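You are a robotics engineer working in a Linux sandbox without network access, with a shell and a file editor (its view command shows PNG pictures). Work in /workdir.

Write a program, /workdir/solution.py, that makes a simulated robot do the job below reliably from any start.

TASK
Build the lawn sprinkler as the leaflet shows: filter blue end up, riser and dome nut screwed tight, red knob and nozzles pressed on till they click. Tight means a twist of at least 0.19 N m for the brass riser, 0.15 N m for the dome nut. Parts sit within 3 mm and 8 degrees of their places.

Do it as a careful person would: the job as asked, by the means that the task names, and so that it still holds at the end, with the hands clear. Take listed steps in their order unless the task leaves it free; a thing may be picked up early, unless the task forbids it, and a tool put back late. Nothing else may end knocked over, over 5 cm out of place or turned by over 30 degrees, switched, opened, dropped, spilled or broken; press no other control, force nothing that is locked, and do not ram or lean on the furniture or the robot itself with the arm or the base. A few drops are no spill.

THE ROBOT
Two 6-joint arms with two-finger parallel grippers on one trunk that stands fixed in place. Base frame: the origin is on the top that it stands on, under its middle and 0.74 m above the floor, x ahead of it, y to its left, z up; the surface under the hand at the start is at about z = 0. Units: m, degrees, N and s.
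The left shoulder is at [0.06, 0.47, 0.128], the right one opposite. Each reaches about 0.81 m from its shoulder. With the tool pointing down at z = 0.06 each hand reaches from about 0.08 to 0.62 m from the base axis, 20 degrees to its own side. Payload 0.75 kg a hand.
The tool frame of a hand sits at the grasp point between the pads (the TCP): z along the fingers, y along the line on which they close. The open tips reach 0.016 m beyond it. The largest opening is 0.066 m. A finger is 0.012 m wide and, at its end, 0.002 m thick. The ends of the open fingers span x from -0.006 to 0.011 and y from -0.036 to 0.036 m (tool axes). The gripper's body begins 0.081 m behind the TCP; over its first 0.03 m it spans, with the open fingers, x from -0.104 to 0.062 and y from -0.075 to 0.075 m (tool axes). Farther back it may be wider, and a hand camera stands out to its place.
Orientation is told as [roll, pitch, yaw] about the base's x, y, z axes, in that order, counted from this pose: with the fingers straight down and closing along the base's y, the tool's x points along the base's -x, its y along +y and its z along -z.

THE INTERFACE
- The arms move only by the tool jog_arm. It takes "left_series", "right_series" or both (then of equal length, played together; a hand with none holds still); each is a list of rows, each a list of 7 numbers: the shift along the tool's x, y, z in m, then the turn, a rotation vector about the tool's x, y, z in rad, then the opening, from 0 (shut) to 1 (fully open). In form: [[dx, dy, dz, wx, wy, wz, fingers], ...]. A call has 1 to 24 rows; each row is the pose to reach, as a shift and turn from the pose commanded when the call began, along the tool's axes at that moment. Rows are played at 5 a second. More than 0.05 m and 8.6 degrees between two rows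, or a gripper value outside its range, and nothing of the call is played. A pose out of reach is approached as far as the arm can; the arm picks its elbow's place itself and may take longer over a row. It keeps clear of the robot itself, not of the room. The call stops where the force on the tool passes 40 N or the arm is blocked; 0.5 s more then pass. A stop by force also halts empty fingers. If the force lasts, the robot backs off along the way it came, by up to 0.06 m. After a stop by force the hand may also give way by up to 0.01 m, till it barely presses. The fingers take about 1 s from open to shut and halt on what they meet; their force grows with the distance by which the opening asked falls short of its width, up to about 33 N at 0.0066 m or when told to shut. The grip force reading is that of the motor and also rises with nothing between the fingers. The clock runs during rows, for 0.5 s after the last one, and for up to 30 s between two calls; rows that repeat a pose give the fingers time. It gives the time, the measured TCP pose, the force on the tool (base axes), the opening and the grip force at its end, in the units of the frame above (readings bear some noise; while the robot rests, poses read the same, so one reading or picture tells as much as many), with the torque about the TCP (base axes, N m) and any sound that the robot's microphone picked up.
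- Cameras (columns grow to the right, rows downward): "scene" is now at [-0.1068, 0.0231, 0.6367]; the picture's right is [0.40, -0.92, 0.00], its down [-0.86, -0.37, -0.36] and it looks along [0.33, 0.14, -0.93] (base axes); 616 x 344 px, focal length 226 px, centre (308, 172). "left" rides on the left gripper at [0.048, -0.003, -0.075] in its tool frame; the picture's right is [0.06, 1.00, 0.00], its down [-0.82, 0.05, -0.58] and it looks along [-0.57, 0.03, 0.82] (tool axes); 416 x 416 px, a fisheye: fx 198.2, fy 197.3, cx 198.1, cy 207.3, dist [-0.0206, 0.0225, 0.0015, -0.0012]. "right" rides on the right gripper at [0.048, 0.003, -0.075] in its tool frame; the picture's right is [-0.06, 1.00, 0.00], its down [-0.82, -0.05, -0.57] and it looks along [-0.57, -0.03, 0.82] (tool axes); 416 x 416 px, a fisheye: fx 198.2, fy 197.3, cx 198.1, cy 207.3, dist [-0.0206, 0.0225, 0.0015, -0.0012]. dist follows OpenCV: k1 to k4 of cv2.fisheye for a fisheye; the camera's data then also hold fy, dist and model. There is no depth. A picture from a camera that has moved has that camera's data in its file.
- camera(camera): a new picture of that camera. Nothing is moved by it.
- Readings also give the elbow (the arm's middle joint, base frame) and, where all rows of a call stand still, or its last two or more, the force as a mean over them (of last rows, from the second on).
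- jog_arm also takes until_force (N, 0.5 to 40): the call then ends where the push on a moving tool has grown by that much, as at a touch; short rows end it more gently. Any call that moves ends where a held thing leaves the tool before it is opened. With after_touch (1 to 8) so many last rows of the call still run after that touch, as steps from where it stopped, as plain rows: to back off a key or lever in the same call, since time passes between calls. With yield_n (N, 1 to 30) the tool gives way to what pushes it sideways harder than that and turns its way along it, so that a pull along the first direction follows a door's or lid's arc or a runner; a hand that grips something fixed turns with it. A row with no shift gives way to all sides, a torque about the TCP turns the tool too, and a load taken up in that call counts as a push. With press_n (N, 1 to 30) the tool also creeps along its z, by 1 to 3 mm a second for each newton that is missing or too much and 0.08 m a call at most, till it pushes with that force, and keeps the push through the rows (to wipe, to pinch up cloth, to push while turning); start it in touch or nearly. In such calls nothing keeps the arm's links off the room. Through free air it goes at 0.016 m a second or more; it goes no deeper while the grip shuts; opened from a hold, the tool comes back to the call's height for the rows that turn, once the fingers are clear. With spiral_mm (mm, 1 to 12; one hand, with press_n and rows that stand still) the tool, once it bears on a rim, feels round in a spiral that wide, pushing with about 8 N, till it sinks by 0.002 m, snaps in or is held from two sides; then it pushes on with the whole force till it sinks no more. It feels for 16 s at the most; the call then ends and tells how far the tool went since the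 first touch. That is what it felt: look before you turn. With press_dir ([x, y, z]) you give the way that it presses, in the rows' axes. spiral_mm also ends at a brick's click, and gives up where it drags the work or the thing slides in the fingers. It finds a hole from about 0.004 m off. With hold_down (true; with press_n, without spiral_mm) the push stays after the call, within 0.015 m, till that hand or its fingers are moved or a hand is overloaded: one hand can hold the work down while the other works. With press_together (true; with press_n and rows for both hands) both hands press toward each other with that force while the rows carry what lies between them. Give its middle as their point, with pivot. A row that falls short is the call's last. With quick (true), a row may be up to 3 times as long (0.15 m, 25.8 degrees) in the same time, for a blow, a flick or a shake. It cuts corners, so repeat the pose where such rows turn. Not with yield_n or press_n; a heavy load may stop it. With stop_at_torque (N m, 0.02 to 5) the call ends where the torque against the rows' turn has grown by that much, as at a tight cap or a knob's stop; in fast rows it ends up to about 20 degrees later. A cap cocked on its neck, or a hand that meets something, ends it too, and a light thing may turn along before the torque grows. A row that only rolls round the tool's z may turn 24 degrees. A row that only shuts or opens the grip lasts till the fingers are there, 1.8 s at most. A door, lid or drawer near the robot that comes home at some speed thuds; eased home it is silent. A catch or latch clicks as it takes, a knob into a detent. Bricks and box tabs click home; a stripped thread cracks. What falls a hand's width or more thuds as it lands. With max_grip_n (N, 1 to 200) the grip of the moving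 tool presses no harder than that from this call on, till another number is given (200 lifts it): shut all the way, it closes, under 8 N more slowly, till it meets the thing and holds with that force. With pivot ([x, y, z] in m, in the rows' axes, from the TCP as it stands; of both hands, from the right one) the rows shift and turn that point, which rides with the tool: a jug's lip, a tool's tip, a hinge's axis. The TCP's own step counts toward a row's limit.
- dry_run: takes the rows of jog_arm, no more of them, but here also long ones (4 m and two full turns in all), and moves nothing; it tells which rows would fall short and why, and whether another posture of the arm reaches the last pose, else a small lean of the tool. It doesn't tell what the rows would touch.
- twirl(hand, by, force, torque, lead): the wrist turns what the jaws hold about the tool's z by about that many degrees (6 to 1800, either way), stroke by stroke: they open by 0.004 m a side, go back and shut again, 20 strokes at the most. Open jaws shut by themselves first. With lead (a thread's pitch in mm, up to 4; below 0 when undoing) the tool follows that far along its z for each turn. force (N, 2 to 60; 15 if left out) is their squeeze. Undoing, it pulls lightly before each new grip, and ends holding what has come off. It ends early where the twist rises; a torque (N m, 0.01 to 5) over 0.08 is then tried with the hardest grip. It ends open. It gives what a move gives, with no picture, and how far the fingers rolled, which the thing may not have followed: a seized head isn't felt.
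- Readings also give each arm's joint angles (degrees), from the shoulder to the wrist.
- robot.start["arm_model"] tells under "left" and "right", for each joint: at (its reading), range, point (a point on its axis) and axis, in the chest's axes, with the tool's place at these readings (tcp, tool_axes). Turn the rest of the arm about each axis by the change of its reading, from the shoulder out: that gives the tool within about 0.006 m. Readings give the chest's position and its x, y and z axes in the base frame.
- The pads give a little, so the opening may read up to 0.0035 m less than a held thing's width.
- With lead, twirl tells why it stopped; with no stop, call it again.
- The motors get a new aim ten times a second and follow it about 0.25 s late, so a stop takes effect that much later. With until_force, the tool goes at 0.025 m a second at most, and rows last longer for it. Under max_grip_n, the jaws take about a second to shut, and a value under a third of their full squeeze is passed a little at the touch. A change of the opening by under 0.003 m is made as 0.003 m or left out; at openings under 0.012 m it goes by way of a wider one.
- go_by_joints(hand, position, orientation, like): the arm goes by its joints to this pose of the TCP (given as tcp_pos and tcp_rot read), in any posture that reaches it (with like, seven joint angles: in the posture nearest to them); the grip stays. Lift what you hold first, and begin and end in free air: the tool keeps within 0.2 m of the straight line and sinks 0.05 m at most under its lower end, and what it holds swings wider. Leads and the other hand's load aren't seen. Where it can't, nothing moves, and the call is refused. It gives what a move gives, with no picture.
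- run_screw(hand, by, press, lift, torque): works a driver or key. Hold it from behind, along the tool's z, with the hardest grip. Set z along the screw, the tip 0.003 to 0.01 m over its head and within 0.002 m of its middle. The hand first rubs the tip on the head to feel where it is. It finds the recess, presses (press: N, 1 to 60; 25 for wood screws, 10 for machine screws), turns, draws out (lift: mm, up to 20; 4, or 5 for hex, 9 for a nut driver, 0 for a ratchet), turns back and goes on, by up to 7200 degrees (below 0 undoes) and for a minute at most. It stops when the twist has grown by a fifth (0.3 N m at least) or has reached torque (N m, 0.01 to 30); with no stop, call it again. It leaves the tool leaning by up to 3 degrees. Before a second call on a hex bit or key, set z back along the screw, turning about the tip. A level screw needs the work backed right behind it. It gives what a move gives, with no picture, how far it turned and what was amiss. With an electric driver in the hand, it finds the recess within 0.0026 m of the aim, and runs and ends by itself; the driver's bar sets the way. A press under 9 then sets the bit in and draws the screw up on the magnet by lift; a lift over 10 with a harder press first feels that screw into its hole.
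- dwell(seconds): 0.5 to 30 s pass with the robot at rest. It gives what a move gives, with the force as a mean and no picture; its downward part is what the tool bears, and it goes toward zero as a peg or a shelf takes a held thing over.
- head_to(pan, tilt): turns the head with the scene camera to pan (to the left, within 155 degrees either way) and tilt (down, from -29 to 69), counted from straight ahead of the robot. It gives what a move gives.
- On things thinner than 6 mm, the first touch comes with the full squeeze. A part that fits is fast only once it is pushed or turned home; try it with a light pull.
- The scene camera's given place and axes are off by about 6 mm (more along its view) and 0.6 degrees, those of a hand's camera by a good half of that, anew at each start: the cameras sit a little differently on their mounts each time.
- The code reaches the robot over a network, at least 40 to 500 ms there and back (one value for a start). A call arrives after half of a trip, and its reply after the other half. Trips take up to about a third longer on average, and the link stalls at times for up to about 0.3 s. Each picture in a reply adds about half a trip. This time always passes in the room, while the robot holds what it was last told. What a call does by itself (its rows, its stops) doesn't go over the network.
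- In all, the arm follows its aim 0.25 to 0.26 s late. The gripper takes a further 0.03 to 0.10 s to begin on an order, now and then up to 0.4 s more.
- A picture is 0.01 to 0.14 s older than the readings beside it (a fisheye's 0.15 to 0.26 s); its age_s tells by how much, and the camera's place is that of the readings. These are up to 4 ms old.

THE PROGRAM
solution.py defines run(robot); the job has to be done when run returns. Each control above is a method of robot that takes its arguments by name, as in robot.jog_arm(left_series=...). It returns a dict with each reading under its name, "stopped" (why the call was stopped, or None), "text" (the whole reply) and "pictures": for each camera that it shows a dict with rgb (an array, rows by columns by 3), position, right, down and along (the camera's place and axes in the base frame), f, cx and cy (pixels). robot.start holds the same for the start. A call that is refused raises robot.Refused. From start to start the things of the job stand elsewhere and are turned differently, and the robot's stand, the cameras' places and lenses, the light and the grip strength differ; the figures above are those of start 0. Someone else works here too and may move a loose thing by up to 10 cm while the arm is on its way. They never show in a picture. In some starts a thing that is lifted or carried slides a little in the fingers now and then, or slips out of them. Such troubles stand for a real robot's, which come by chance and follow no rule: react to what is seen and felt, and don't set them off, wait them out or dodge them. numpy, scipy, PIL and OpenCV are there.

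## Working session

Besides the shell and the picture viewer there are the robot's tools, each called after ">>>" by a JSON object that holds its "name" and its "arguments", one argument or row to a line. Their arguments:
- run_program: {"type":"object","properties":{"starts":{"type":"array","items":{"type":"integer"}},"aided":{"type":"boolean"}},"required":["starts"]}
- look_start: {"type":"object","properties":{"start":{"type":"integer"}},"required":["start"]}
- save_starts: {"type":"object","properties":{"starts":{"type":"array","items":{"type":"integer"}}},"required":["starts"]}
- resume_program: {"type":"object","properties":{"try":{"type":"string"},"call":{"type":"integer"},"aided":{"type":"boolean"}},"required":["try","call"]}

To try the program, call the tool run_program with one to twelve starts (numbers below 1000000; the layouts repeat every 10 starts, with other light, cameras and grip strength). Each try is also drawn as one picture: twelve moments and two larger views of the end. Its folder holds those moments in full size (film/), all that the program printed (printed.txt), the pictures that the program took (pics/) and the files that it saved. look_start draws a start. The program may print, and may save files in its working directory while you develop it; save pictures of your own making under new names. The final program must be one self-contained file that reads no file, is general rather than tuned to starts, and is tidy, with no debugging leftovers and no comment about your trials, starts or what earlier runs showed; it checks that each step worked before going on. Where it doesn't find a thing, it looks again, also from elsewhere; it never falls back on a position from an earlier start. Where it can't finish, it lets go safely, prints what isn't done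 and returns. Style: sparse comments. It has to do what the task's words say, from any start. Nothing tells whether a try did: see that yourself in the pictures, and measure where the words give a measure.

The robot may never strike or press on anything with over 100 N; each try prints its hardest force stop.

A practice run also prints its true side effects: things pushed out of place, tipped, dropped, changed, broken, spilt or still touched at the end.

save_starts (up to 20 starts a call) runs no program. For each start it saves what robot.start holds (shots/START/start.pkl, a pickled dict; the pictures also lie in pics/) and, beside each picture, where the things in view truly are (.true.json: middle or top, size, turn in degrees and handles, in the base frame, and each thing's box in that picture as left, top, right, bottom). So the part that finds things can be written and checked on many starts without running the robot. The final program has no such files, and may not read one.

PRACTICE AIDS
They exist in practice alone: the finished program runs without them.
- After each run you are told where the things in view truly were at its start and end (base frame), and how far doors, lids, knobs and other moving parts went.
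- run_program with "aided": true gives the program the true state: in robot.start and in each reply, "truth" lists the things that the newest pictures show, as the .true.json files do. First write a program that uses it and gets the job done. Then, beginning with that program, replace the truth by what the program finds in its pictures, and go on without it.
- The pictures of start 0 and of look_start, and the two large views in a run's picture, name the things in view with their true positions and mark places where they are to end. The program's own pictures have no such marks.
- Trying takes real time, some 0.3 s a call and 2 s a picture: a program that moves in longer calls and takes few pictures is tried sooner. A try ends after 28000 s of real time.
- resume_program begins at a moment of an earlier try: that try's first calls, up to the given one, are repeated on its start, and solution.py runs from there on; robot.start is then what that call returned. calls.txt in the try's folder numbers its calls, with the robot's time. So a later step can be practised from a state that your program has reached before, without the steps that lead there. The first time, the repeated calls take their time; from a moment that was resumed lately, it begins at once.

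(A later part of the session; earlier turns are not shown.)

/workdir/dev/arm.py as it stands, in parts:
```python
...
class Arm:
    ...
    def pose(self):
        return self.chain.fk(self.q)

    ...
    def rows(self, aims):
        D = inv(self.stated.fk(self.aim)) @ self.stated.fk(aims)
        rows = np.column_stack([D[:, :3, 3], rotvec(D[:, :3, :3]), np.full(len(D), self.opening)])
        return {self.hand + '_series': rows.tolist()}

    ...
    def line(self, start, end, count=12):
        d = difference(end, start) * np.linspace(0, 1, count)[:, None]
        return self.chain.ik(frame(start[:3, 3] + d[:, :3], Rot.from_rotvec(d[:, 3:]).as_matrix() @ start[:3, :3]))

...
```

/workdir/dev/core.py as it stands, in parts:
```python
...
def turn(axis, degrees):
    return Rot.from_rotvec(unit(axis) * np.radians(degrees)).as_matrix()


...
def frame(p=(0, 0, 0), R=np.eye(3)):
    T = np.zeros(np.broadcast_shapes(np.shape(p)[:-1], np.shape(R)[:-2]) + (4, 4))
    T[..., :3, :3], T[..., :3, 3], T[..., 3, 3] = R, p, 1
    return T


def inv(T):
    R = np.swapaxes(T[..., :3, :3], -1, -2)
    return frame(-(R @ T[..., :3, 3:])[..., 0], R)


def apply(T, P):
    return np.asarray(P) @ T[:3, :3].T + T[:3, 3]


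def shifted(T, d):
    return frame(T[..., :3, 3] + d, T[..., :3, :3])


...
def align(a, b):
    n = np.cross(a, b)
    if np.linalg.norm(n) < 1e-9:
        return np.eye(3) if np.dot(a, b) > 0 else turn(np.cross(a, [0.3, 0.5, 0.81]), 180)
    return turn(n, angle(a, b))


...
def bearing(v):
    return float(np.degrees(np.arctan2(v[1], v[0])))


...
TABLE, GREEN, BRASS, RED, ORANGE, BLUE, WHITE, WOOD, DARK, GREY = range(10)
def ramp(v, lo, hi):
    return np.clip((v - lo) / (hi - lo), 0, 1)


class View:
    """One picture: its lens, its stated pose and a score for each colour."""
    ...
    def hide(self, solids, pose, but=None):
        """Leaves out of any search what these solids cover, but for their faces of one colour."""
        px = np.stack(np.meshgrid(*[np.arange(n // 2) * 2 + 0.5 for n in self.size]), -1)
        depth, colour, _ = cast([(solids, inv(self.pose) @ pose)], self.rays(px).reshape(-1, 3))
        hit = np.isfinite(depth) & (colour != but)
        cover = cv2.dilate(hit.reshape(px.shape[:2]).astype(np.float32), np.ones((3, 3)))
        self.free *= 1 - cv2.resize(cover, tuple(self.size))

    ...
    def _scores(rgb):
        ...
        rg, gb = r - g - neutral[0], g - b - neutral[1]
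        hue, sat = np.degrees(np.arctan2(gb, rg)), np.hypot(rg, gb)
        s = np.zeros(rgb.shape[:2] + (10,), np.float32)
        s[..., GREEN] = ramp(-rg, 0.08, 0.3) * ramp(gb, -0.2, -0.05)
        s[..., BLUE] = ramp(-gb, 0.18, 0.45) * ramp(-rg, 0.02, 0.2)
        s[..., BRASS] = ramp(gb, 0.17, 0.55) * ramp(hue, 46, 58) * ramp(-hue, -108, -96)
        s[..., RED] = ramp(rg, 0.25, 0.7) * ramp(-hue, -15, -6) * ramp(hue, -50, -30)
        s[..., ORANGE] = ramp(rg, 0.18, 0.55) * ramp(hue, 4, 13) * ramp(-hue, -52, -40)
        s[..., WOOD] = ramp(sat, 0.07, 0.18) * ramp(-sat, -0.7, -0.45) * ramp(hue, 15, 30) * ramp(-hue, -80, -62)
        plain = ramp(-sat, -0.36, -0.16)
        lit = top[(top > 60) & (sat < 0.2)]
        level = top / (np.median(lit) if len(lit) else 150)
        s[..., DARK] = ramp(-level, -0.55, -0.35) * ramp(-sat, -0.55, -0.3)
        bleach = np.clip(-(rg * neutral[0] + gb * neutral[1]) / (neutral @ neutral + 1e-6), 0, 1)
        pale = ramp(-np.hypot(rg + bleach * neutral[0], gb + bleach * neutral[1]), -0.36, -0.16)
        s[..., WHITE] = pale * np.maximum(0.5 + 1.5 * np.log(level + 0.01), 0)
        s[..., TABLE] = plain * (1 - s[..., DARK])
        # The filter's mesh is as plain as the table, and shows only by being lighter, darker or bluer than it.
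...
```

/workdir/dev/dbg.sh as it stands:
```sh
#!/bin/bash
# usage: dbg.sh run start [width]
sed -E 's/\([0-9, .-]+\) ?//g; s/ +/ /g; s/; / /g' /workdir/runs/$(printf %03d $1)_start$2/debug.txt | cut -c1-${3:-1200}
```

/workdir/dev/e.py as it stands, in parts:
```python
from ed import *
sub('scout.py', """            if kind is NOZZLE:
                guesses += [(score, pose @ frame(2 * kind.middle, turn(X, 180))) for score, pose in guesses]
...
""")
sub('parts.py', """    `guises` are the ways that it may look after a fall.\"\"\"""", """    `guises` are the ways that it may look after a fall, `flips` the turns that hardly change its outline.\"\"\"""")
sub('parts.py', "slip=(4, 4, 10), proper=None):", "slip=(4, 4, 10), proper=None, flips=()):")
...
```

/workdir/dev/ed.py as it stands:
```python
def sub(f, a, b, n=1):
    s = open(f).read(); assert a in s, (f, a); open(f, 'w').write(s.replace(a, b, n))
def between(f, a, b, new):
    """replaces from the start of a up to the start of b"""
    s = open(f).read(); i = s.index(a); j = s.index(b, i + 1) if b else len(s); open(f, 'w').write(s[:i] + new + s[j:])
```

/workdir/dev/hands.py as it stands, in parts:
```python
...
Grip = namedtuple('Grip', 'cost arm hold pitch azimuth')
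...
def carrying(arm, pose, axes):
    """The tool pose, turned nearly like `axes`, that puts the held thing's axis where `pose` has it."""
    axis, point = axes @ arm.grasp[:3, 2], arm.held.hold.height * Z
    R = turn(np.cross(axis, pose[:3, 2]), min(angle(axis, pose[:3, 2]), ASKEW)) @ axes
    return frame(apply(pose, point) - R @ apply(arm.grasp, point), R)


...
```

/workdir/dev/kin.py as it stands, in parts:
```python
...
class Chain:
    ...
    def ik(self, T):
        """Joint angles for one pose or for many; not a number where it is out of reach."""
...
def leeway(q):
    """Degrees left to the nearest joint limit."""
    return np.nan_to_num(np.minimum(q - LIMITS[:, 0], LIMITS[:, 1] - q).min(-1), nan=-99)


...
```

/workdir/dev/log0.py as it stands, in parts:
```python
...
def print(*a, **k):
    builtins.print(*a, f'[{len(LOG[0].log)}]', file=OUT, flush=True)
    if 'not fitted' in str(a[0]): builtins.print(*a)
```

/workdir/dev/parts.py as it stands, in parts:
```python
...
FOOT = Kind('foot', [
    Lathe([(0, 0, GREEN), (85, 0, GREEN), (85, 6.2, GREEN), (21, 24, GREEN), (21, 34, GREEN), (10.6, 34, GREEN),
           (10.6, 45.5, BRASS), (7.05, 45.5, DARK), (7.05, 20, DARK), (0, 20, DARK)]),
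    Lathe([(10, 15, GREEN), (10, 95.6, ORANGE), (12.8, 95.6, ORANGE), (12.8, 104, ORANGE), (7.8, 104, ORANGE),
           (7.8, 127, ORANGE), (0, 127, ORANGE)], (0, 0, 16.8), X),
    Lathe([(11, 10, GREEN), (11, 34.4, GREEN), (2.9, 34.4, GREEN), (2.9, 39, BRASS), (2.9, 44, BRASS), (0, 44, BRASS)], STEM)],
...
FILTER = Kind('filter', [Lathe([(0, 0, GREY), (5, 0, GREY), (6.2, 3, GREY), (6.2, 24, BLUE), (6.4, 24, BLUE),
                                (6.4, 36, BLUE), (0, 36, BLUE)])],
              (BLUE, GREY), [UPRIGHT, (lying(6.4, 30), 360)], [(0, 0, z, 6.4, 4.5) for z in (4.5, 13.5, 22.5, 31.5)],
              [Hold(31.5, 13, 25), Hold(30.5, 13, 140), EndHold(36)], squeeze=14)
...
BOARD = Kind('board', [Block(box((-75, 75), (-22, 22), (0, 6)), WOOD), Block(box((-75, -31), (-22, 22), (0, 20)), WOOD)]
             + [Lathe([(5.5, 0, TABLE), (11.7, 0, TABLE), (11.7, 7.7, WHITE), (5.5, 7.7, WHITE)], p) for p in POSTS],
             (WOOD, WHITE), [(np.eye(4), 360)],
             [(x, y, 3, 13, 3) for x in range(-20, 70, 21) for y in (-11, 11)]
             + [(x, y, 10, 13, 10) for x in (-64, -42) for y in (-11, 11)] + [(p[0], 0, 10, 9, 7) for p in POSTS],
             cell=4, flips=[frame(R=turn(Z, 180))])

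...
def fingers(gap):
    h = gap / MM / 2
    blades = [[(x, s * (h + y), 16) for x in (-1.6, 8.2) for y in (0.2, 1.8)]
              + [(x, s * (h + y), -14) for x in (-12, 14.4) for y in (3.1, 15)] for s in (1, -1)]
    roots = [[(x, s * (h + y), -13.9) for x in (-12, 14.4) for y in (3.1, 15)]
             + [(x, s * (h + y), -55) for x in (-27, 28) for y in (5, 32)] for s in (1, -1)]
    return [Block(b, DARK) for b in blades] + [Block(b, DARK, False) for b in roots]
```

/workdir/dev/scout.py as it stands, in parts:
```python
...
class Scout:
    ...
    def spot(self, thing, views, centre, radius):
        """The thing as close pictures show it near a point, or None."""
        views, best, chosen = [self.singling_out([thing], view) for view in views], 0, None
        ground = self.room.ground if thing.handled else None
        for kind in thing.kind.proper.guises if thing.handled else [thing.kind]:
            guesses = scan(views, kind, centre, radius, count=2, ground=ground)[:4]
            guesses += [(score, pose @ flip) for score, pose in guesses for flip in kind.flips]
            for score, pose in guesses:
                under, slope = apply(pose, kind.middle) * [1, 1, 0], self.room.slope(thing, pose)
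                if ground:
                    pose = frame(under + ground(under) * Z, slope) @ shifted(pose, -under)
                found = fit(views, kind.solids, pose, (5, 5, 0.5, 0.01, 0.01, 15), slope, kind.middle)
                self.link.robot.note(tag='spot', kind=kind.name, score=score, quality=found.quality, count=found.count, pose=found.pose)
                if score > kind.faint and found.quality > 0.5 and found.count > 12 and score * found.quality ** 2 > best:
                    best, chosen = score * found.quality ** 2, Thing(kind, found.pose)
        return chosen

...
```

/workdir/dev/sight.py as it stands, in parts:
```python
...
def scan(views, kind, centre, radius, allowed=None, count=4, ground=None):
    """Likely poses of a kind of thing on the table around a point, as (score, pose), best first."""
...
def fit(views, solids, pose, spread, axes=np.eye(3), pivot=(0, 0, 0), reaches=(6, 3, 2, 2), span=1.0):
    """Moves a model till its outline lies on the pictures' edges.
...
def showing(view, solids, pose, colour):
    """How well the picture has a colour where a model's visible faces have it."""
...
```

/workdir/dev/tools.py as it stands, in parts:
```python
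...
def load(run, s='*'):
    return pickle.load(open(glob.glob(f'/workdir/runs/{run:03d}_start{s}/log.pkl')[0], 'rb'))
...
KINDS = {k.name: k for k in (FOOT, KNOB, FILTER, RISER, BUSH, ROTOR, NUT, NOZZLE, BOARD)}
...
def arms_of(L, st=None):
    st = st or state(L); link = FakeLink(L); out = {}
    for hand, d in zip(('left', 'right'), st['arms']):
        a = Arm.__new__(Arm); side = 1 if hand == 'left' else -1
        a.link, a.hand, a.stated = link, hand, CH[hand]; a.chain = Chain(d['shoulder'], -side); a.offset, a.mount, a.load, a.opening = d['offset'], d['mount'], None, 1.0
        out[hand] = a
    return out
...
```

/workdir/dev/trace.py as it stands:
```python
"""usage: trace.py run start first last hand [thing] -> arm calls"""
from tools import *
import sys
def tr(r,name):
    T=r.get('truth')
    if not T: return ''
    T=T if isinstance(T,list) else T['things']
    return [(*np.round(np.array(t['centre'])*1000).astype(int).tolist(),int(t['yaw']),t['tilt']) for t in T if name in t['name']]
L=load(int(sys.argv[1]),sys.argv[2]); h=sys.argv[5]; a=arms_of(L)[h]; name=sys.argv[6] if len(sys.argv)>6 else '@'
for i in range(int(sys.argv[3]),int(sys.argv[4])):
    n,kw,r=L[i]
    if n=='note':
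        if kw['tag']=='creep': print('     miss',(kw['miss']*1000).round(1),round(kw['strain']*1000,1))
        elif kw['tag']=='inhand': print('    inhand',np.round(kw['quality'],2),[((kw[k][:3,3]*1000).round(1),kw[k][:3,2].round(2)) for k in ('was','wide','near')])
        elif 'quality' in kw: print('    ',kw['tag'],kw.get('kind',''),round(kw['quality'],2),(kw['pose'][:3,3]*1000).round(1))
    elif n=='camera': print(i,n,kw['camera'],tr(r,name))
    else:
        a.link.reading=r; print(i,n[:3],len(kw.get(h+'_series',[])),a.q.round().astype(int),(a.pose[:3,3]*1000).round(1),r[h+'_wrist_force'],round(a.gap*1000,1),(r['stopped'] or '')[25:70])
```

View /tmp/a.png

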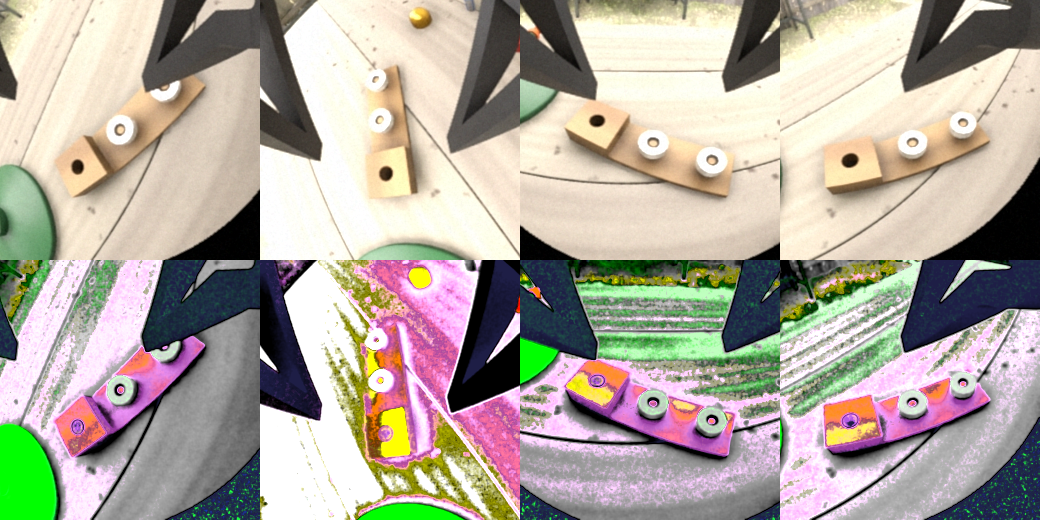

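```bash
cd /workdir/dev; cat > corpus.py <<'E'
"""Collects (picture, camera pose, gap, kind, pose) of successful sightings from logs."""
from tools import *
out=[]
for d in sorted(glob.glob('/workdir/runs/04[123]_start*/log.pkl')+glob.glob('/workdir/runs/038_start*/log.pkl')):
    L=pickle.load(open(d,'rb'))
    sts=[kw for n,kw,r in L if n=='note' and kw.get('tag')=='state']
    if not sts: continue
    arms=arms_of(L,sts[0]); i0=next(i for i,(n,kw,r) in enumerate(L) if n=='note' and kw.get('tag')=='state'); seen={}
    def add(j,kind,pose,tag):
        a=arms[L[j][1]['camera']]; a.link.reading=next(r for n,kw,r in L[j::-1] if n not in('note','camera'))
        out.append(dict(run=d[14:25],j=j,pic=L[j][2]['pictures'][a.hand],cam=a.pose@a.mount,mount=a.mount,tool=a.pose,gap=a.gap,kind=kind,pose=pose,tag=tag))
    last=None
    for i,(n,kw,r) in enumerate(L):
        if n=='camera' and kw['camera']!='scene': last=i
        if n=='note' and kw.get('tag')=='refresh' and kw['quality']>0.55 and seen.get(kw['kind'],0)<1:
            seen[kw['kind']]=seen.get(kw['kind'],0)+1; add(last,kw['kind'],kw['pose'],'refresh')
    board=next(t for t in sts[0]['things'] if t['kind']=='board')
    js=sorted({max(k for k in range(i) if L[k][0]=='camera') for i,(n,kw,r) in enumerate(L[:i0]) if n=='note' and kw.get('tag')=='spot' and kw['kind']=='board' and np.linalg.norm(kw['pose'][:2,3]-board['pose'][:2,3])<0.05})
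    for j in js[-2:]+js[:-2][:3]: add(j,'board',board['pose'],'spot')
pickle.dump(out,open('/tmp/corpus.pkl','wb')); print(len(out))
E
cat > regress.py <<'E'
from tools import *
import sys
C=pickle.load(open('/tmp/corpus.pkl','rb')); rows=[]
for c in C:
    v=View(c['pic']); v.pose=c['cam']; v.clutter=[(fingers(c['gap']),inv(c['mount']))]; v.hide(fingers(c['gap']),c['tool']); k=KINDS[c['kind']]
    f=fit([v],k.solids,c['pose'],(6,6,.5,.01,.01,12),np.eye(3),k.middle,(8,5,3,2) if k is BOARD else (3,2,2))
    g=scan([v],k,apply(f.pose,k.middle),0.03,count=2)
    g=[s for s,p in g if np.linalg.norm((apply(p,k.middle)-apply(f.pose,k.middle))[:2])<0.012]
    rows.append((c['kind'],c['run'],c['j'],f.quality,showing(v,k.solids,f.pose,k.colours[0]),max(g+[0])))
for k in KINDS:
    a=np.array([r[3:] for r in rows if r[0]==k])
    if len(a): print(f'{k:9s}{len(a):3d}',' | '.join(n+' '+' '.join(f'{x:.2f}' for x in np.percentile(a[:,i],[0,5,20,50])) for i,n in enumerate(('qual','shown','score'))))
print([(r[1][-2:],r[2],round(r[3],2),round(r[5],2)) for r in rows if r[0]=='board' and min(r[3]-.05,r[5])<0.5])
E
export PYTHONPATH=$PYTHONPATH:.; python3 corpus.py; python3 regress.py
python3 - <<'E'
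from ed import *
sub('core.py', "ramp(-sat, -0.7, -0.45) * ramp(hue, 15, 30) * ramp(-hue, -80, -62)\n", """ramp(0.5 * ramp(top, 215, 255) - sat, -0.7, -0.45) * ramp(hue, 15, 30) * ramp(-hue, -80, -62)
        s[..., [BRASS, RED, ORANGE, WOOD]] *= ramp(1 - rgb.min(2) / (top + 1), 0.13, 0.25)[..., None]
""")
E
python3 regress.py
```

```text
262
foot       7 qual 0.79 0.80 0.82 0.89 | shown 0.98 0.98 0.98 0.99 | score 0.94 0.94 0.95 0.96
red knob  29 qual 0.87 0.89 0.95 0.98 | shown 0.86 0.91 0.95 0.97 | score 0.59 0.83 1.00 1.00
filter    28 qual 0.88 0.91 0.96 0.98 | shown 0.85 0.92 0.96 0.98 | score 0.00 0.87 1.00 1.00
riser     27 qual 0.70 0.71 0.81 0.87 | shown 0.83 0.85 0.88 0.91 | score 0.00 0.00 0.67 0.93
bush      25 qual 0.75 0.96 0.98 0.99 | shown 0.71 0.83 0.89 0.97 | score 0.50 0.53 0.74 0.91
rotor     26 qual 0.63 0.80 0.83 0.87 | shown 0.45 0.93 0.95 0.96 | score 0.52 0.66 0.85 0.97
dome nut  25 qual 0.85 0.90 0.97 0.98 | shown 0.84 0.84 0.85 0.86 | score 0.80 0.85 0.99 1.00
nozzle    28 qual 0.56 0.92 0.96 0.98 | shown 0.86 0.88 0.95 0.97 | score 0.83 0.84 1.00 1.00
board     67 qual 0.31 0.53 0.75 0.84 | shown 0.44 0.62 0.82 0.89 | score 0.36 0.46 0.60 0.69
[('12', 242, 0.52, np.float64(0.65)), ('12', 246, 0.46, np.float64(0.62)), ('12', 188, 0.35, np.float64(0.58)), ('29', 230, 0.81, np.float64(0.49)), ('43', 796, 0.6, np.float64(0.42)), ('43', 223, 0.72, np.float64(0.42)), ('43', 229, 0.56, np.float64(0.44)), ('43', 235, 0.31, np.float64(0.36))]
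foot       7 qual 0.79 0.80 0.82 0.89 | shown 0.98 0.98 0.98 0.99 | score 0.94 0.94 0.95 0.96
red knob  29 qual 0.87 0.89 0.95 0.98 | shown 0.86 0.91 0.95 0.97 | score 0.59 0.83 1.00 1.00
filter    28 qual 0.88 0.91 0.96 0.98 | shown 0.85 0.92 0.96 0.98 | score 0.00 0.87 1.00 1.00
riser     27 qual 0.70 0.71 0.81 0.87 | shown 0.83 0.85 0.88 0.91 | score 0.00 0.00 0.67 0.93
bush      25 qual 0.75 0.96 0.98 0.99 | shown 0.71 0.83 0.89 0.97 | score 0.50 0.53 0.74 0.91
rotor     26 qual 0.63 0.80 0.83 0.87 | shown 0.45 0.92 0.95 0.96 | score 0.52 0.66 0.85 0.97
dome nut  25 qual 0.85 0.90 0.97 0.98 | shown 0.84 0.84 0.85 0.86 | score 0.80 0.85 0.99 1.00
nozzle    28 qual 0.56 0.92 0.96 0.98 | shown 0.86 0.88 0.95 0.97 | score 0.83 0.84 1.00 1.00
board     67 qual 0.35 0.59 0.75 0.84 | shown 0.60 0.68 0.84 0.89 | score 0.55 0.58 0.61 0.69
[('12', 242, 0.52, np.float64(0.65)), ('12', 246, 0.46, np.float64(0.62)), ('12', 188, 0.35, np.float64(0.58))]
```

```bash
cd /workdir/dev; python3 - <<'E'
from ed import *
sub('parts.py', "cell=4, flips=[frame(R=turn(Z, 180))])", "cell=4, faint=0.35, flips=[frame(R=turn(Z, 180))])")
E
export PYTHONPATH=$PYTHONPATH:.; ./dbg.sh 43 43 260 | grep -A3 askew; ./dbg.sh 43 50 260 | grep -A1 askew; ./dbg.sh 43 49 400 | grep -A1 "cannot"; python3 trace.py 43 43 2318 2326 left nozzle; python3 trace.py 43 43 2396 2403 left nozzle;  python3 trace.py 43 50 1550 1558 left nozzle; python3 trace.py 43 49 472 480 right knob
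```

```text
spin [8 8 8 7 7 8 4 8 8 8 8 8] take nozzle l 55 2.4 set [31. 21.] up take nozzle l -17 0.8 gate [-0.4 0.4] left [ 0.2 -0.2 4.6] -0.0,0.1 0.6,0.4 0.7,0.4 1.3,0.7 1.9,2.0 3.0,2.3 3.9,2.4 4.2,2.5 5.3,3.1 6.3,3.3 7.4,4.0 7.5,4.0 8.9,4.6 the nozzle sits askew in th
set [31. 17.] up spin [ 9 10 9 8 7 7 2 7 7 7 8 8] take nozzle l 0 0.7 the left arm cannot reach [2402]
set [31. 17.] up spin [10 10 9 8 7 7 2 7 7 8 9 10] take nozzle l 5 0.8 gate [-0. -0.7] left [ 0. -0.8 17.6] 0.0,-0.0 -0.0,-0.0 -0.0,-0.0 0.0,0.0 0.3,0.0 0.5,-0.1 0.7,-0.1 0.8,0.4 1.0,0.4 1.3,0.2 1.5,0.2 2.1,0.2 2.2,0.2 2.4,0.2 9 142.8 0 1.7,0.1 1.6,0.2 1.6,0.2
set [31. 21.] up spin [8 8 8 7 8 8 4 8 8 8 8 8] take nozzle l -25 1.2 gate [-0.2 -0.2] left [ 0.6 -1. 4.8] 0.1,0.0 -0.1,0.1 0.9,0.3 1.1,0.4 2.8,1.8 2.8,2.0 2.9,2.0 9 126.6 0 13 124.6 0 17 121.0 1  the nozzle is in place [2682]
take filter r -25 0.9 the right arm cannot reach [479]
set [ 14. -32.] up take filter r -25 0.8 gate [-0.6 0.1] left [-0.1 0.9 25.9] felt [ 1.8 4.3 18.8] gate [-0. -0.1] left [-0.6 2.1 20.5] felt [ 0.7 -1.6 0.2]  rise -0.7 0.86 the filter is in place [648]
2318 jog 2 [  46   47   34   -8   84 -154] [501.9  54.  146.8] [-10.3, 8.6, 1.8] 14.7 
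2319 jog 2 [  46   47   34   -8   84 -154] [501.9  54.  146.8] [-10.7, 9.0, 1.8] 14.7 
2320 jog 2 [  46   47   33   -8   85 -155] [502.8  52.7 146.2] [-10.5, 8.4, 1.4] 14.7 
2321 jog 6 [  46   44   36   -8   84 -155] [498.8  58.3 163.6] [6.5, -7.3, 0.6] 14.7 
2322 jog 6 [  46   38   47   -8   80 -153] [482.6  67.4 165.3] [4.9, -5.7, 1.4] 14.7 
2323 camera left [(386, 58, 137, 122, 2), (75, 234, 8, -43, 90), (489, 63, 157, -175, 26)]
    inhand [0.89 0.74] [(array([-0.2, -0.1, 21.5]), array([ 0.3 , -0.01, -0.95])), (array([-4.2,  0.1, 16.1]), array([ 0.65, -0.02, -0.76])), (array([-0.4,  0. , 19.1]), array([ 0.35, -0.01, -0.94]))]
2325 jog 8 [  46   40   36   -8   88 -154] [481.8  67.6 201.6] [-5.7, 5.0, -3.4] 14.7 
2396 jog 11 [48 28 61  0 91 87] [392.4 105.1 167.9] [-3.9, 4.5, -2.2] 15.0 
2397 camera left [(386, 58, 137, 122, 2), (75, 234, 8, -43, 90), (392, 101, 159, 52, 0)]
    inhand [0.99 0.99] [(array([ 3. , -0. , 21.7]), array([ 0.,  0., -1.])), (array([ 2.8, -0. , 20.7]), array([ 0.01, -0.01, -1.  ])), (array([ 2.7,  0. , 21. ]), array([ 0.  , -0.01, -1.  ]))]
     foot  0.54 [444.6  91.3   0.5]
     foot rotor 0.73 [444.   91.2 101.9]
     mark nozzle 0.0 [501.3  54.6 133.9]
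2402 jog 8 [48 29 53  0 98 87] [392.6 105.1 203. ] [-4.6, 4.6, -2.7] 15.0 
1550 jog 2 [66 11 95 25 75 81] [145.8  65.3 149.2] [6.4, 2.3, 10.3] 15.0 
1551 jog 2 [67 10 95 25 75 81] [145.8  64.7 149.1] [7.6, 1.3, 10.9] 15.0 
1552 jog 2 [68 11 95 25 75 82] [139.2  63.9 147.4] [4.6, 3.9, 4.3] 15.0 
1553 jog 5 [67 10 93 26 79 81] [140.   69.1 161.3] [-0.4, -0.7, -2.4] 15.1 
1554 jog 6 [64 10 92 25 81 79] [158.5  76.4 164. ] [-2.0, 3.6, -1.2] 15.1 
1555 camera left [(204, 160, 137, 12, 2), (148, 76, 157, 106, 14), (201, 211, 8, 16, 90)]
    inhand [0.9 0.8] [(array([ 0.6, -0. , 19.2]), array([ 0.43,  0.  , -0.9 ])), (array([-2. ,  0. , 17.1]), array([ 0.64,  0.  , -0.77])), (array([ 0.9, -0. , 18.7]), array([ 0.43,  0.  , -0.9 ]))]
1557 jog 8 [64  9 87 25 87 81] [158.6  77.1 199.6] [0.5, 0.8, -1.6] 15.1 
472 jog 24 [53 42 48 -1 63  3] [445.5  32.3 126.6] [3.7, 4.5, -0.3] 11.8 
473 jog 24 [ 57  44  50  11  63 154] [377.7  76.4 100.4] [-3.4, -5.7, -0.6] 11.8 
474 jog 2 [ 57  45  49  11  63 154] [377.2  76.6 100.4] [-3.9, -6.4, -1.3] 11.8 
475 camera right [(422, 139, 44, -179, 0)]
    inhand [0.91 0.89] [(array([-10.1,  -0. ,  41.3]), array([ 0.42,  0.  , -0.91])), (array([-8.4,  0.1, 44.2]), array([ 0.36, -0.  , -0.93])), (array([-9.8,  0. , 41.8]), array([ 0.42, -0.01, -0.91]))]
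     foot  0.89 [379.7 101.6   0.1]
     mark filter 0.95 [379.7 101.8  45.4]
479 jog 8 [ 57  45  44  10  69 155] [376.7  76.5 128.5] [-1.0, -1.4, -2.4] 11.8 
```

```bash
cd /workdir/dev; cat > t1.py <<'E'
from tools import *
import sys
for s in (43,50,42):
  L=load(43,s); out=[]
  for i,(n,kw,r) in enumerate(L):
    if n=='camera': j=i
    if n=='note' and kw.get('tag')=='foot' and kw.get('kind')=='rotor':
        T=L[j][2]['truth']; T=T if isinstance(T,list) else T['things']
        y=[t['yaw'] for t in T if 'rotor' in t['name']]
        out.append(f"{j}{L[j][1]['camera'][0]}:{bearing(kw['was'][:3,0]):.0f}>{bearing(kw['pose'][:3,0]):.0f}({(bearing(kw['pose'][:3,0])-y[0]+180)%360-180 if y else 0:.0f},q{kw['quality']:.1f})")
  print(s,' '.join(out))
E
export PYTHONPATH=$PYTHONPATH:.; python3 t1.py
```

```text
43 1687l:-145>-146(-30,q0.9) 1727l:-146>-146(-30,q0.9) 1807l:-145>-146(-30,q0.9) 2012l:-148>-148(-30,q0.9) 2132l:-148>-148(-30,q0.9) 2269l:-147>-149(-29,q1.0) 2397l:52>-153(-30,q0.7) 2481l:5>88(-149,q0.8) 2543l:88>-148(-30,q0.8) 2626l:-147>-148(-30,q1.0) 2798l:-148>-153(-30,q0.9)
50 826r:70>70(90,q0.9) 893l:70>70(90,q0.9) 926l:71>70(90,q0.9) 1113l:70>70(90,q0.9) 1234l:70>70(90,q1.0) 1362l:70>76(89,q1.0) 1429l:77>78(89,q0.9) 1494l:78>80(90,q0.9) 1637l:80>82(90,q0.9) 1825l:81>88(90,q0.8)
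42 1092r:100>99(-150,q0.9) 1153l:100>100(-149,q0.9) 1184r:100>100(-149,q0.9) 1414l:100>100(-149,q0.9) 1486l:99>100(-149,q1.0) 1773r:101>104(-150,q0.8) 1953l:105>109(-149,q0.8)
```

```bash
cd /workdir/dev; cat > t1.py <<'E'
from tools import *
L=load(43,49); a=arms_of(L)['right']; a.link.reading=L[474][2]
ih=L[476][1]; print(a.pose[:3,:3].round(2))
a.held=Grip(0,a,FILTER.final,-25,0)
for g in ('was','wide','near'):
    a.grasp=ih[g]
    axes=align((a.pose@ih['was'])[:3,2],Z)@a.pose[:3,:3]
    T=carrying(a,frame([0.3797,0.1018,0.022]),axes)
    print(g,[a.chain.ik(shifted(T,h*Z)).round() for h in (0,0.0395)], leeway(a.line(a.pose,shifted(T,0.0395*Z))).round())
print([ (i,L[i][0],len(L[i][1].get('right_series',[])),np.round(L[i][2]['right_joint angles'])) for i in range(466,475) if L[i][0]=='jog_arm'])
E
export PYTHONPATH=$PYTHONPATH:.; python3 t1.py
```

```text
[[ 0.16  0.98  0.08]
 [ 0.89 -0.18  0.42]
 [ 0.43  0.   -0.9 ]]
was [array([ 58.,  51.,  45.,  10.,  62., 155.]), array([ 58.,  50.,  38.,  10.,  69., 156.])] [12. 12. 12. 11. 11. 11. 11. 11. 10. 10. 10. 10.]
wide [array([ 58.,  55.,  34.,   8.,  71., 157.]), array([ 58.,  58.,  22.,   8.,  81., 159.])] [12. 12. 11. 11. 10. 10. 10.  9.  9.  6.  2. -2.]
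near [array([ 58.,  51.,  45.,  11.,  62., 155.]), array([ 58.,  50.,  38.,  10.,  69., 156.])] [12. 12. 12. 11. 11. 11. 11. 11. 11. 10. 10. 10.]
[(466, 'jog_arm', 2, array([  50.,   51.,    0.,   48.,  -17.,   61., -147.])), (468, 'jog_arm', 2, array([  50.,   51.,    0.,   48.,  -17.,   60., -147.])), (470, 'jog_arm', 2, array([  50.,   51.,    0.,   48.,  -17.,   61., -148.])), (471, 'jog_arm', 8, array([  50.,   50.,    0.,   44.,  -16.,   66., -149.])), (472, 'jog_arm', 24, array([54., 42.,  0., 48., -4., 66.,  2.])), (473, 'jog_arm', 24, array([ 58.,  44.,   0.,  49.,   8.,  65., 153.])), (474, 'jog_arm', 2, array([ 58.,  44.,   0.,  49.,   8.,  65., 153.]))]
```

```bash
cd /workdir/dev; python3 - <<'E'
from ed import *
sub('scout.py', """            guesses += [(score, pose @ flip) for score, pose in guesses for flip in kind.flips]
""", """            guesses += [(score, pose @ flip) for score, pose in guesses for flip in kind.flips]
            if kind is FOOT:
                guesses += [(score, frame(pose[:3, 3], thing.pose[:3, :3])) for score, pose in guesses]
""")
E
cat > slips.py <<'E'
from tools import *
import sys
def things(r):
    T=r.get('truth') or []
    return T if isinstance(T,list) else T['things']
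for d in sorted(sum([glob.glob(f'/workdir/runs/{int(a):03d}_start*/log.pkl') for a in sys.argv[1:]],[])):
    L=pickle.load(open(d,'rb'))
    for i,(n,kw,r) in enumerate(L):
        if n not in('note','camera') and r.get('stopped') and 'left the tool' in r['stopped']:
            h='left' if 'left hand' in r['stopped'] else 'right'
            kind=[k['kind'] for m,k,_ in L[:i] if m=='note' and k.get('tag')=='pregrasp'][-1]; name=kind.split()[-1]
            p=np.array(r[h+'_tcp_pos'])
            after=[t for m,k,q in L[i+6:i+80] if m=='camera' for t in things(q) if name in t['name'] and t['centre'][2]<0.06]
            t=min(after,key=lambda t:np.linalg.norm(np.array(t['centre'])[:2]-p[:2])) if after else None
            print(d[14:25],i,kind,(p*1000).round(),'->',t and (t['centre'],t['tilt']), 'heard' in r['text'])
E
export PYTHONPATH=$PYTHONPATH:.; python3 slips.py 28 29 30 31 32 33 38 39 40 41 42 43
```

```text
030_start11 589 dome nut [292.  27. 138.] -> ([0.291, 0.047, 0.013], 124) False
031_start11 272 dome nut [414. 240.  52.] -> ([0.417, 0.239, 0.012], 0) False
038_start24 670 riser [274.   1.  60.] -> ([0.192, -0.046, 0.013], 96) False
038_start24 813 riser [394. 302.  83.] -> ([0.383, 0.309, 0.057], 0) False
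038_start24 1318 bush [400. 113. 180.] -> ([0.601, 0.227, 0.004], 180) True
041_start29 303 rotor [470. 429.  69.] -> ([0.488, 0.411, 0.016], 0) False
041_start38 1929 nozzle [223. 304.  50.] -> ([0.277, 0.273, 0.049], 1) True
042_start32 1964 nozzle [ 350. -154.   50.] -> ([0.345, -0.146, 0.011], 0) False
042_start33 264 foot [440.  96.  53.] -> ([0.468, 0.098, 0.023], 0) False
042_start33 1360 dome nut [307. -46.  57.] -> ([0.314, -0.05, 0.012], 0) False
043_start45 1411 nozzle [286. 177. 127.] -> ([0.239, 0.229, 0.011], 0) False
```

```bash
cd /workdir/dev; cat mk.sh; ./mk.sh main.py; wc -l core.py kin.py parts.py sight.py arm.py room.py gauge.py scout.py hands.py job.py main.py log0.py ../solution.py; cat main.py; cat log0.py
```

```text
#!/bin/bash
cd /workdir/dev; cat core.py kin.py parts.py sight.py arm.py room.py gauge.py scout.py hands.py job.py "$@" log0.py > ../solution.py; cd ..; python3 -c "import solution"; date
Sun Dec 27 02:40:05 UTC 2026
   355 core.py
    81 kin.py
   187 parts.py
   160 sight.py
   225 arm.py
   194 room.py
   120 gauge.py
   185 scout.py
   281 hands.py
   389 job.py
    27 main.py
    55 log0.py
  2259 ../solution.py
  4518 total


def surveyed(scout):
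    for _ in range(3):
        try:
            scout.survey()
            return True
        except (Trouble, ValueError) as trouble:
            print(trouble)
    return False


def main(robot):
    link = Link(robot)
    room = Room([Arm(link, hand) for hand in ('left', 'right')])
    scout, left = Scout(link, room), list(STEPS)
    if surveyed(scout):
        snapshot(robot, room, 'surveyed')
        job = Job(link, room, scout)
        try:
            job.prepare()
            while left and job.do(left[0]):
                snapshot(robot, room, f'step{len(STEPS) - len(left)}')
                left.pop(0)
        finally:
            job.leave()
    print('not fitted: ' + ', '.join(step.kind.name for step in left) if left else 'the sprinkler is built')
import pickle, time
class Log:
    def __init__(s, robot):
        s._r = robot; s.start = robot.start; s.Refused = robot.Refused; s.log = [('start', {}, robot.start)]; s.calls = 0
    def __getattr__(s, n):
        f = getattr(s._r, n)
        def g(**kw):
            s.calls += 1
            r = f(**kw); s.log.append((n, kw, r)); return r
        return g
    def note(s, **kw): s.log.append(('note', kw, {}))
    def save(s): pickle.dump(s.log, open('log.pkl', 'wb'))
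def snapshot(robot, room, name, **more):
    robot.note(tag='state', name=name, call=robot.calls, leaflet=room.leaflet, more=more,
               arms=[dict(shoulder=a.chain.shoulder, offset=a.offset, mount=a.mount, aim=a.aim, slack=a.slack, opening=a.opening) for a in room.arms],
               things=[dict(vars(t), kind=t.kind.name, base=None if t.base is None else room.things.index(t.base)) for t in room.things])
def run(robot):
    np.set_printoptions(precision=2, suppress=True, linewidth=180)
    robot = Log(robot); LOG.append(robot)
    try: main(robot)
    finally: robot.save()
def unplain(v):
    if isinstance(v, tuple): return np.array(v[1])
    if isinstance(v, dict): return {k: unplain(x) for k, x in v.items()}
    if isinstance(v, list): return [unplain(x) for x in v]
    return v
def restore(robot):
    st = unplain(STATE); link = Link(robot); arms = []
    robot.calls = st['call']
    kinds = {k.name: k for k in (FOOT, KNOB, FILTER, RISER, BUSH, ROTOR, NUT, NOZZLE, BOARD)}
    for hand, d in zip(('left', 'right'), st['arms']):
        link.reading = dict(robot.start, pictures={hand: dict(rgb=np.full((8, 8, 3), 99), position=[0, 0, 0], right=X, down=Y, along=Z, f=1, cx=1, cy=1)})
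        a = Arm(link, hand); a.chain = Chain(d['shoulder'], a.stated.sense)
        for k in ('offset', 'mount', 'aim', 'slack', 'opening'): setattr(a, k, d[k])
        arms.append(a)
    room = Room(arms); room.leaflet = st['leaflet']
    for d in st['things']:
        t = Thing(kinds[d['kind']], d['pose']); vars(t).update({k: v for k, v in d.items() if k != 'kind'}); room.things.append(t)
    for t in room.things: t.base = None if t.base is None else room.things[t.base]
    return link, room, Scout(link, room), st['more']
def truth(robot, name):
    T = next(r['truth'] for n, kw, r in robot.log[::-1] if r.get('truth'))
    return [(t['centre'], t['yaw'], t['tilt']) for t in (T if isinstance(T, list) else T['things']) if name in t['name']]
def show(arm, *names):
    r = arm.link.reading
    if not r.get('truth'): return
    T = r['truth'] if isinstance(r['truth'], list) else r['truth']['things']
    debug(*[(*(np.array(t['centre']) * 1000).round().astype(int).tolist(), int(t['yaw']), t['tilt']) for n in names for t in T if n in t['name'] and (t['centre'][2] > 0.02)])
import builtins
OUT = open('debug.txt', 'w') if __name__ != 'solution' else None
LOG = []
def debug(*a): builtins.print(*a, end='; ', file=OUT, flush=True)
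def print(*a, **k):
    builtins.print(*a, f'[{len(LOG[0].log)}]', file=OUT, flush=True)
    if 'not fitted' in str(a[0]): builtins.print(*a)
```

```bash
cd /workdir/dev; grep -n "debug(\|show(\|snapshot(\|\.note(\|truth\|print(" core.py kin.py parts.py sight.py arm.py room.py gauge.py scout.py hands.py job.py main.py | cut -c1-220; python3 -c "import pyflakes" ; python3 -c "import pycodestyle"
```

```text
arm.py:173:            self.link.robot.note(tag='creep', miss=miss, strain=-1)
arm.py:200:            self.link.robot.note(tag='creep', miss=miss(), strain=strain)
scout.py:70:                self.link.robot.note(tag='spot', kind=kind.name, score=score, quality=found.quality, count=found.count, pose=found.pose)
scout.py:82:            self.link.robot.note(tag='refresh', kind=kind.name, shown=shown, quality=found.quality, count=found.count, pose=found.pose, was=thing.pose)
scout.py:166:            debug(arm.hand, gauge.x[:6], round(gauge.misfit, 2), foot.pose[:2, 3] / MM, round(bearing(foot.pose[:3, 0]), 1))
hands.py:162:            debug('rake', (last - first)[:2, 3] / MM)
hands.py:177:        debug('take', thing.kind.name, arm.hand[0], int(grip.pitch), round(grip.cost, 1))
hands.py:191:        self.link.robot.note(tag='pregrasp', kind=thing.kind.name, pose=thing.pose)
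hands.py:226:        self.link.robot.note(tag='inhand', kind=thing.kind.name, was=arm.grasp, wide=inv(tool) @ found.pose, near=inv(tool) @ near.pose, quality=(found.quality, near.quality), count=found.count, tool=tool)
hands.py:263:        debug('set', (pose[:2, 3] * 100).round(), 'up' * bool(pose[2, 2] > 0.9))
job.py:80:        self.link.robot.note(tag='foot', kind='rotor', quality=found.quality, count=found.count, pose=found.pose, was=rotor.pose)
job.py:86:        self.link.robot.note(tag='foot', quality=found.quality, count=found.count, pose=found.pose, was=self.foot.pose)
job.py:96:        self.link.robot.note(tag='mark', quality=found.quality, count=found.count, pose=found.pose @ frame(mouth), was=self.foot.pose @ frame(mouth), kind=step.kind.name, whole=pose @ frame(mouth))
job.py:129:        debug('gate', ((arm.end - seat[:3, 3]) / MM).round(1)[:2])
job.py:132:        debug('left', ((arm.end - seat[:3, 3]) / MM).round(1))
job.py:144:            debug('felt', ((arm.end - seat) / MM).round(1))
job.py:154:                debug(force, round(arm.end[2] / MM, 1), self.link.clicks)
job.py:183:            debug(f'{gone()[0]:.1f},{gone()[1]:.1f}')
job.py:215:            debug('r', int(abs(arm.read[5] - start)), round((arm.end - seat)[2] / MM, 1))
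job.py:233:            debug(f'{arm.read[5]:.0f}:{arm.torque:.2f}')
job.py:248:            self.link.robot.note(tag='mark', quality=found.quality, count=found.count, pose=found.pose, was=seat, kind='confirm ' + step.kind.name, shown=merit)
job.py:253:        debug('rise', round(rise / MM, 1), round(best - 0.1, 2))
job.py:282:        show(arm, step.kind.name.split()[-1], 'foot')
job.py:313:                print(trouble)
job.py:321:            debug('drag', (place - self.foot.pose[:3, 3])[:2] / MM, self.dragged[:2] / MM)
job.py:355:            debug('spin', np.round(costs).astype(int))
job.py:378:        print(f'the {step.kind.name} is in place' if thing.fitted else f'the {step.kind.name} could not be fitted')
main.py:9:            print(trouble)
main.py:18:        snapshot(robot, room, 'surveyed')
main.py:23:                snapshot(robot, room, f'step{len(STEPS) - len(left)}')
main.py:27:    print('not fitted: ' + ', '.join(step.kind.name for step in left) if left else 'the sprinkler is built')Traceback (most recent call last):
  File "<string>", line 1, in <module>
    import pyflakes
ModuleNotFoundError: No module named 'pyflakes'
Traceback (most recent call last):
  File "<string>", line 1, in <module>
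    import pycodestyle
ModuleNotFoundError: No module named 'pycodestyle'
```

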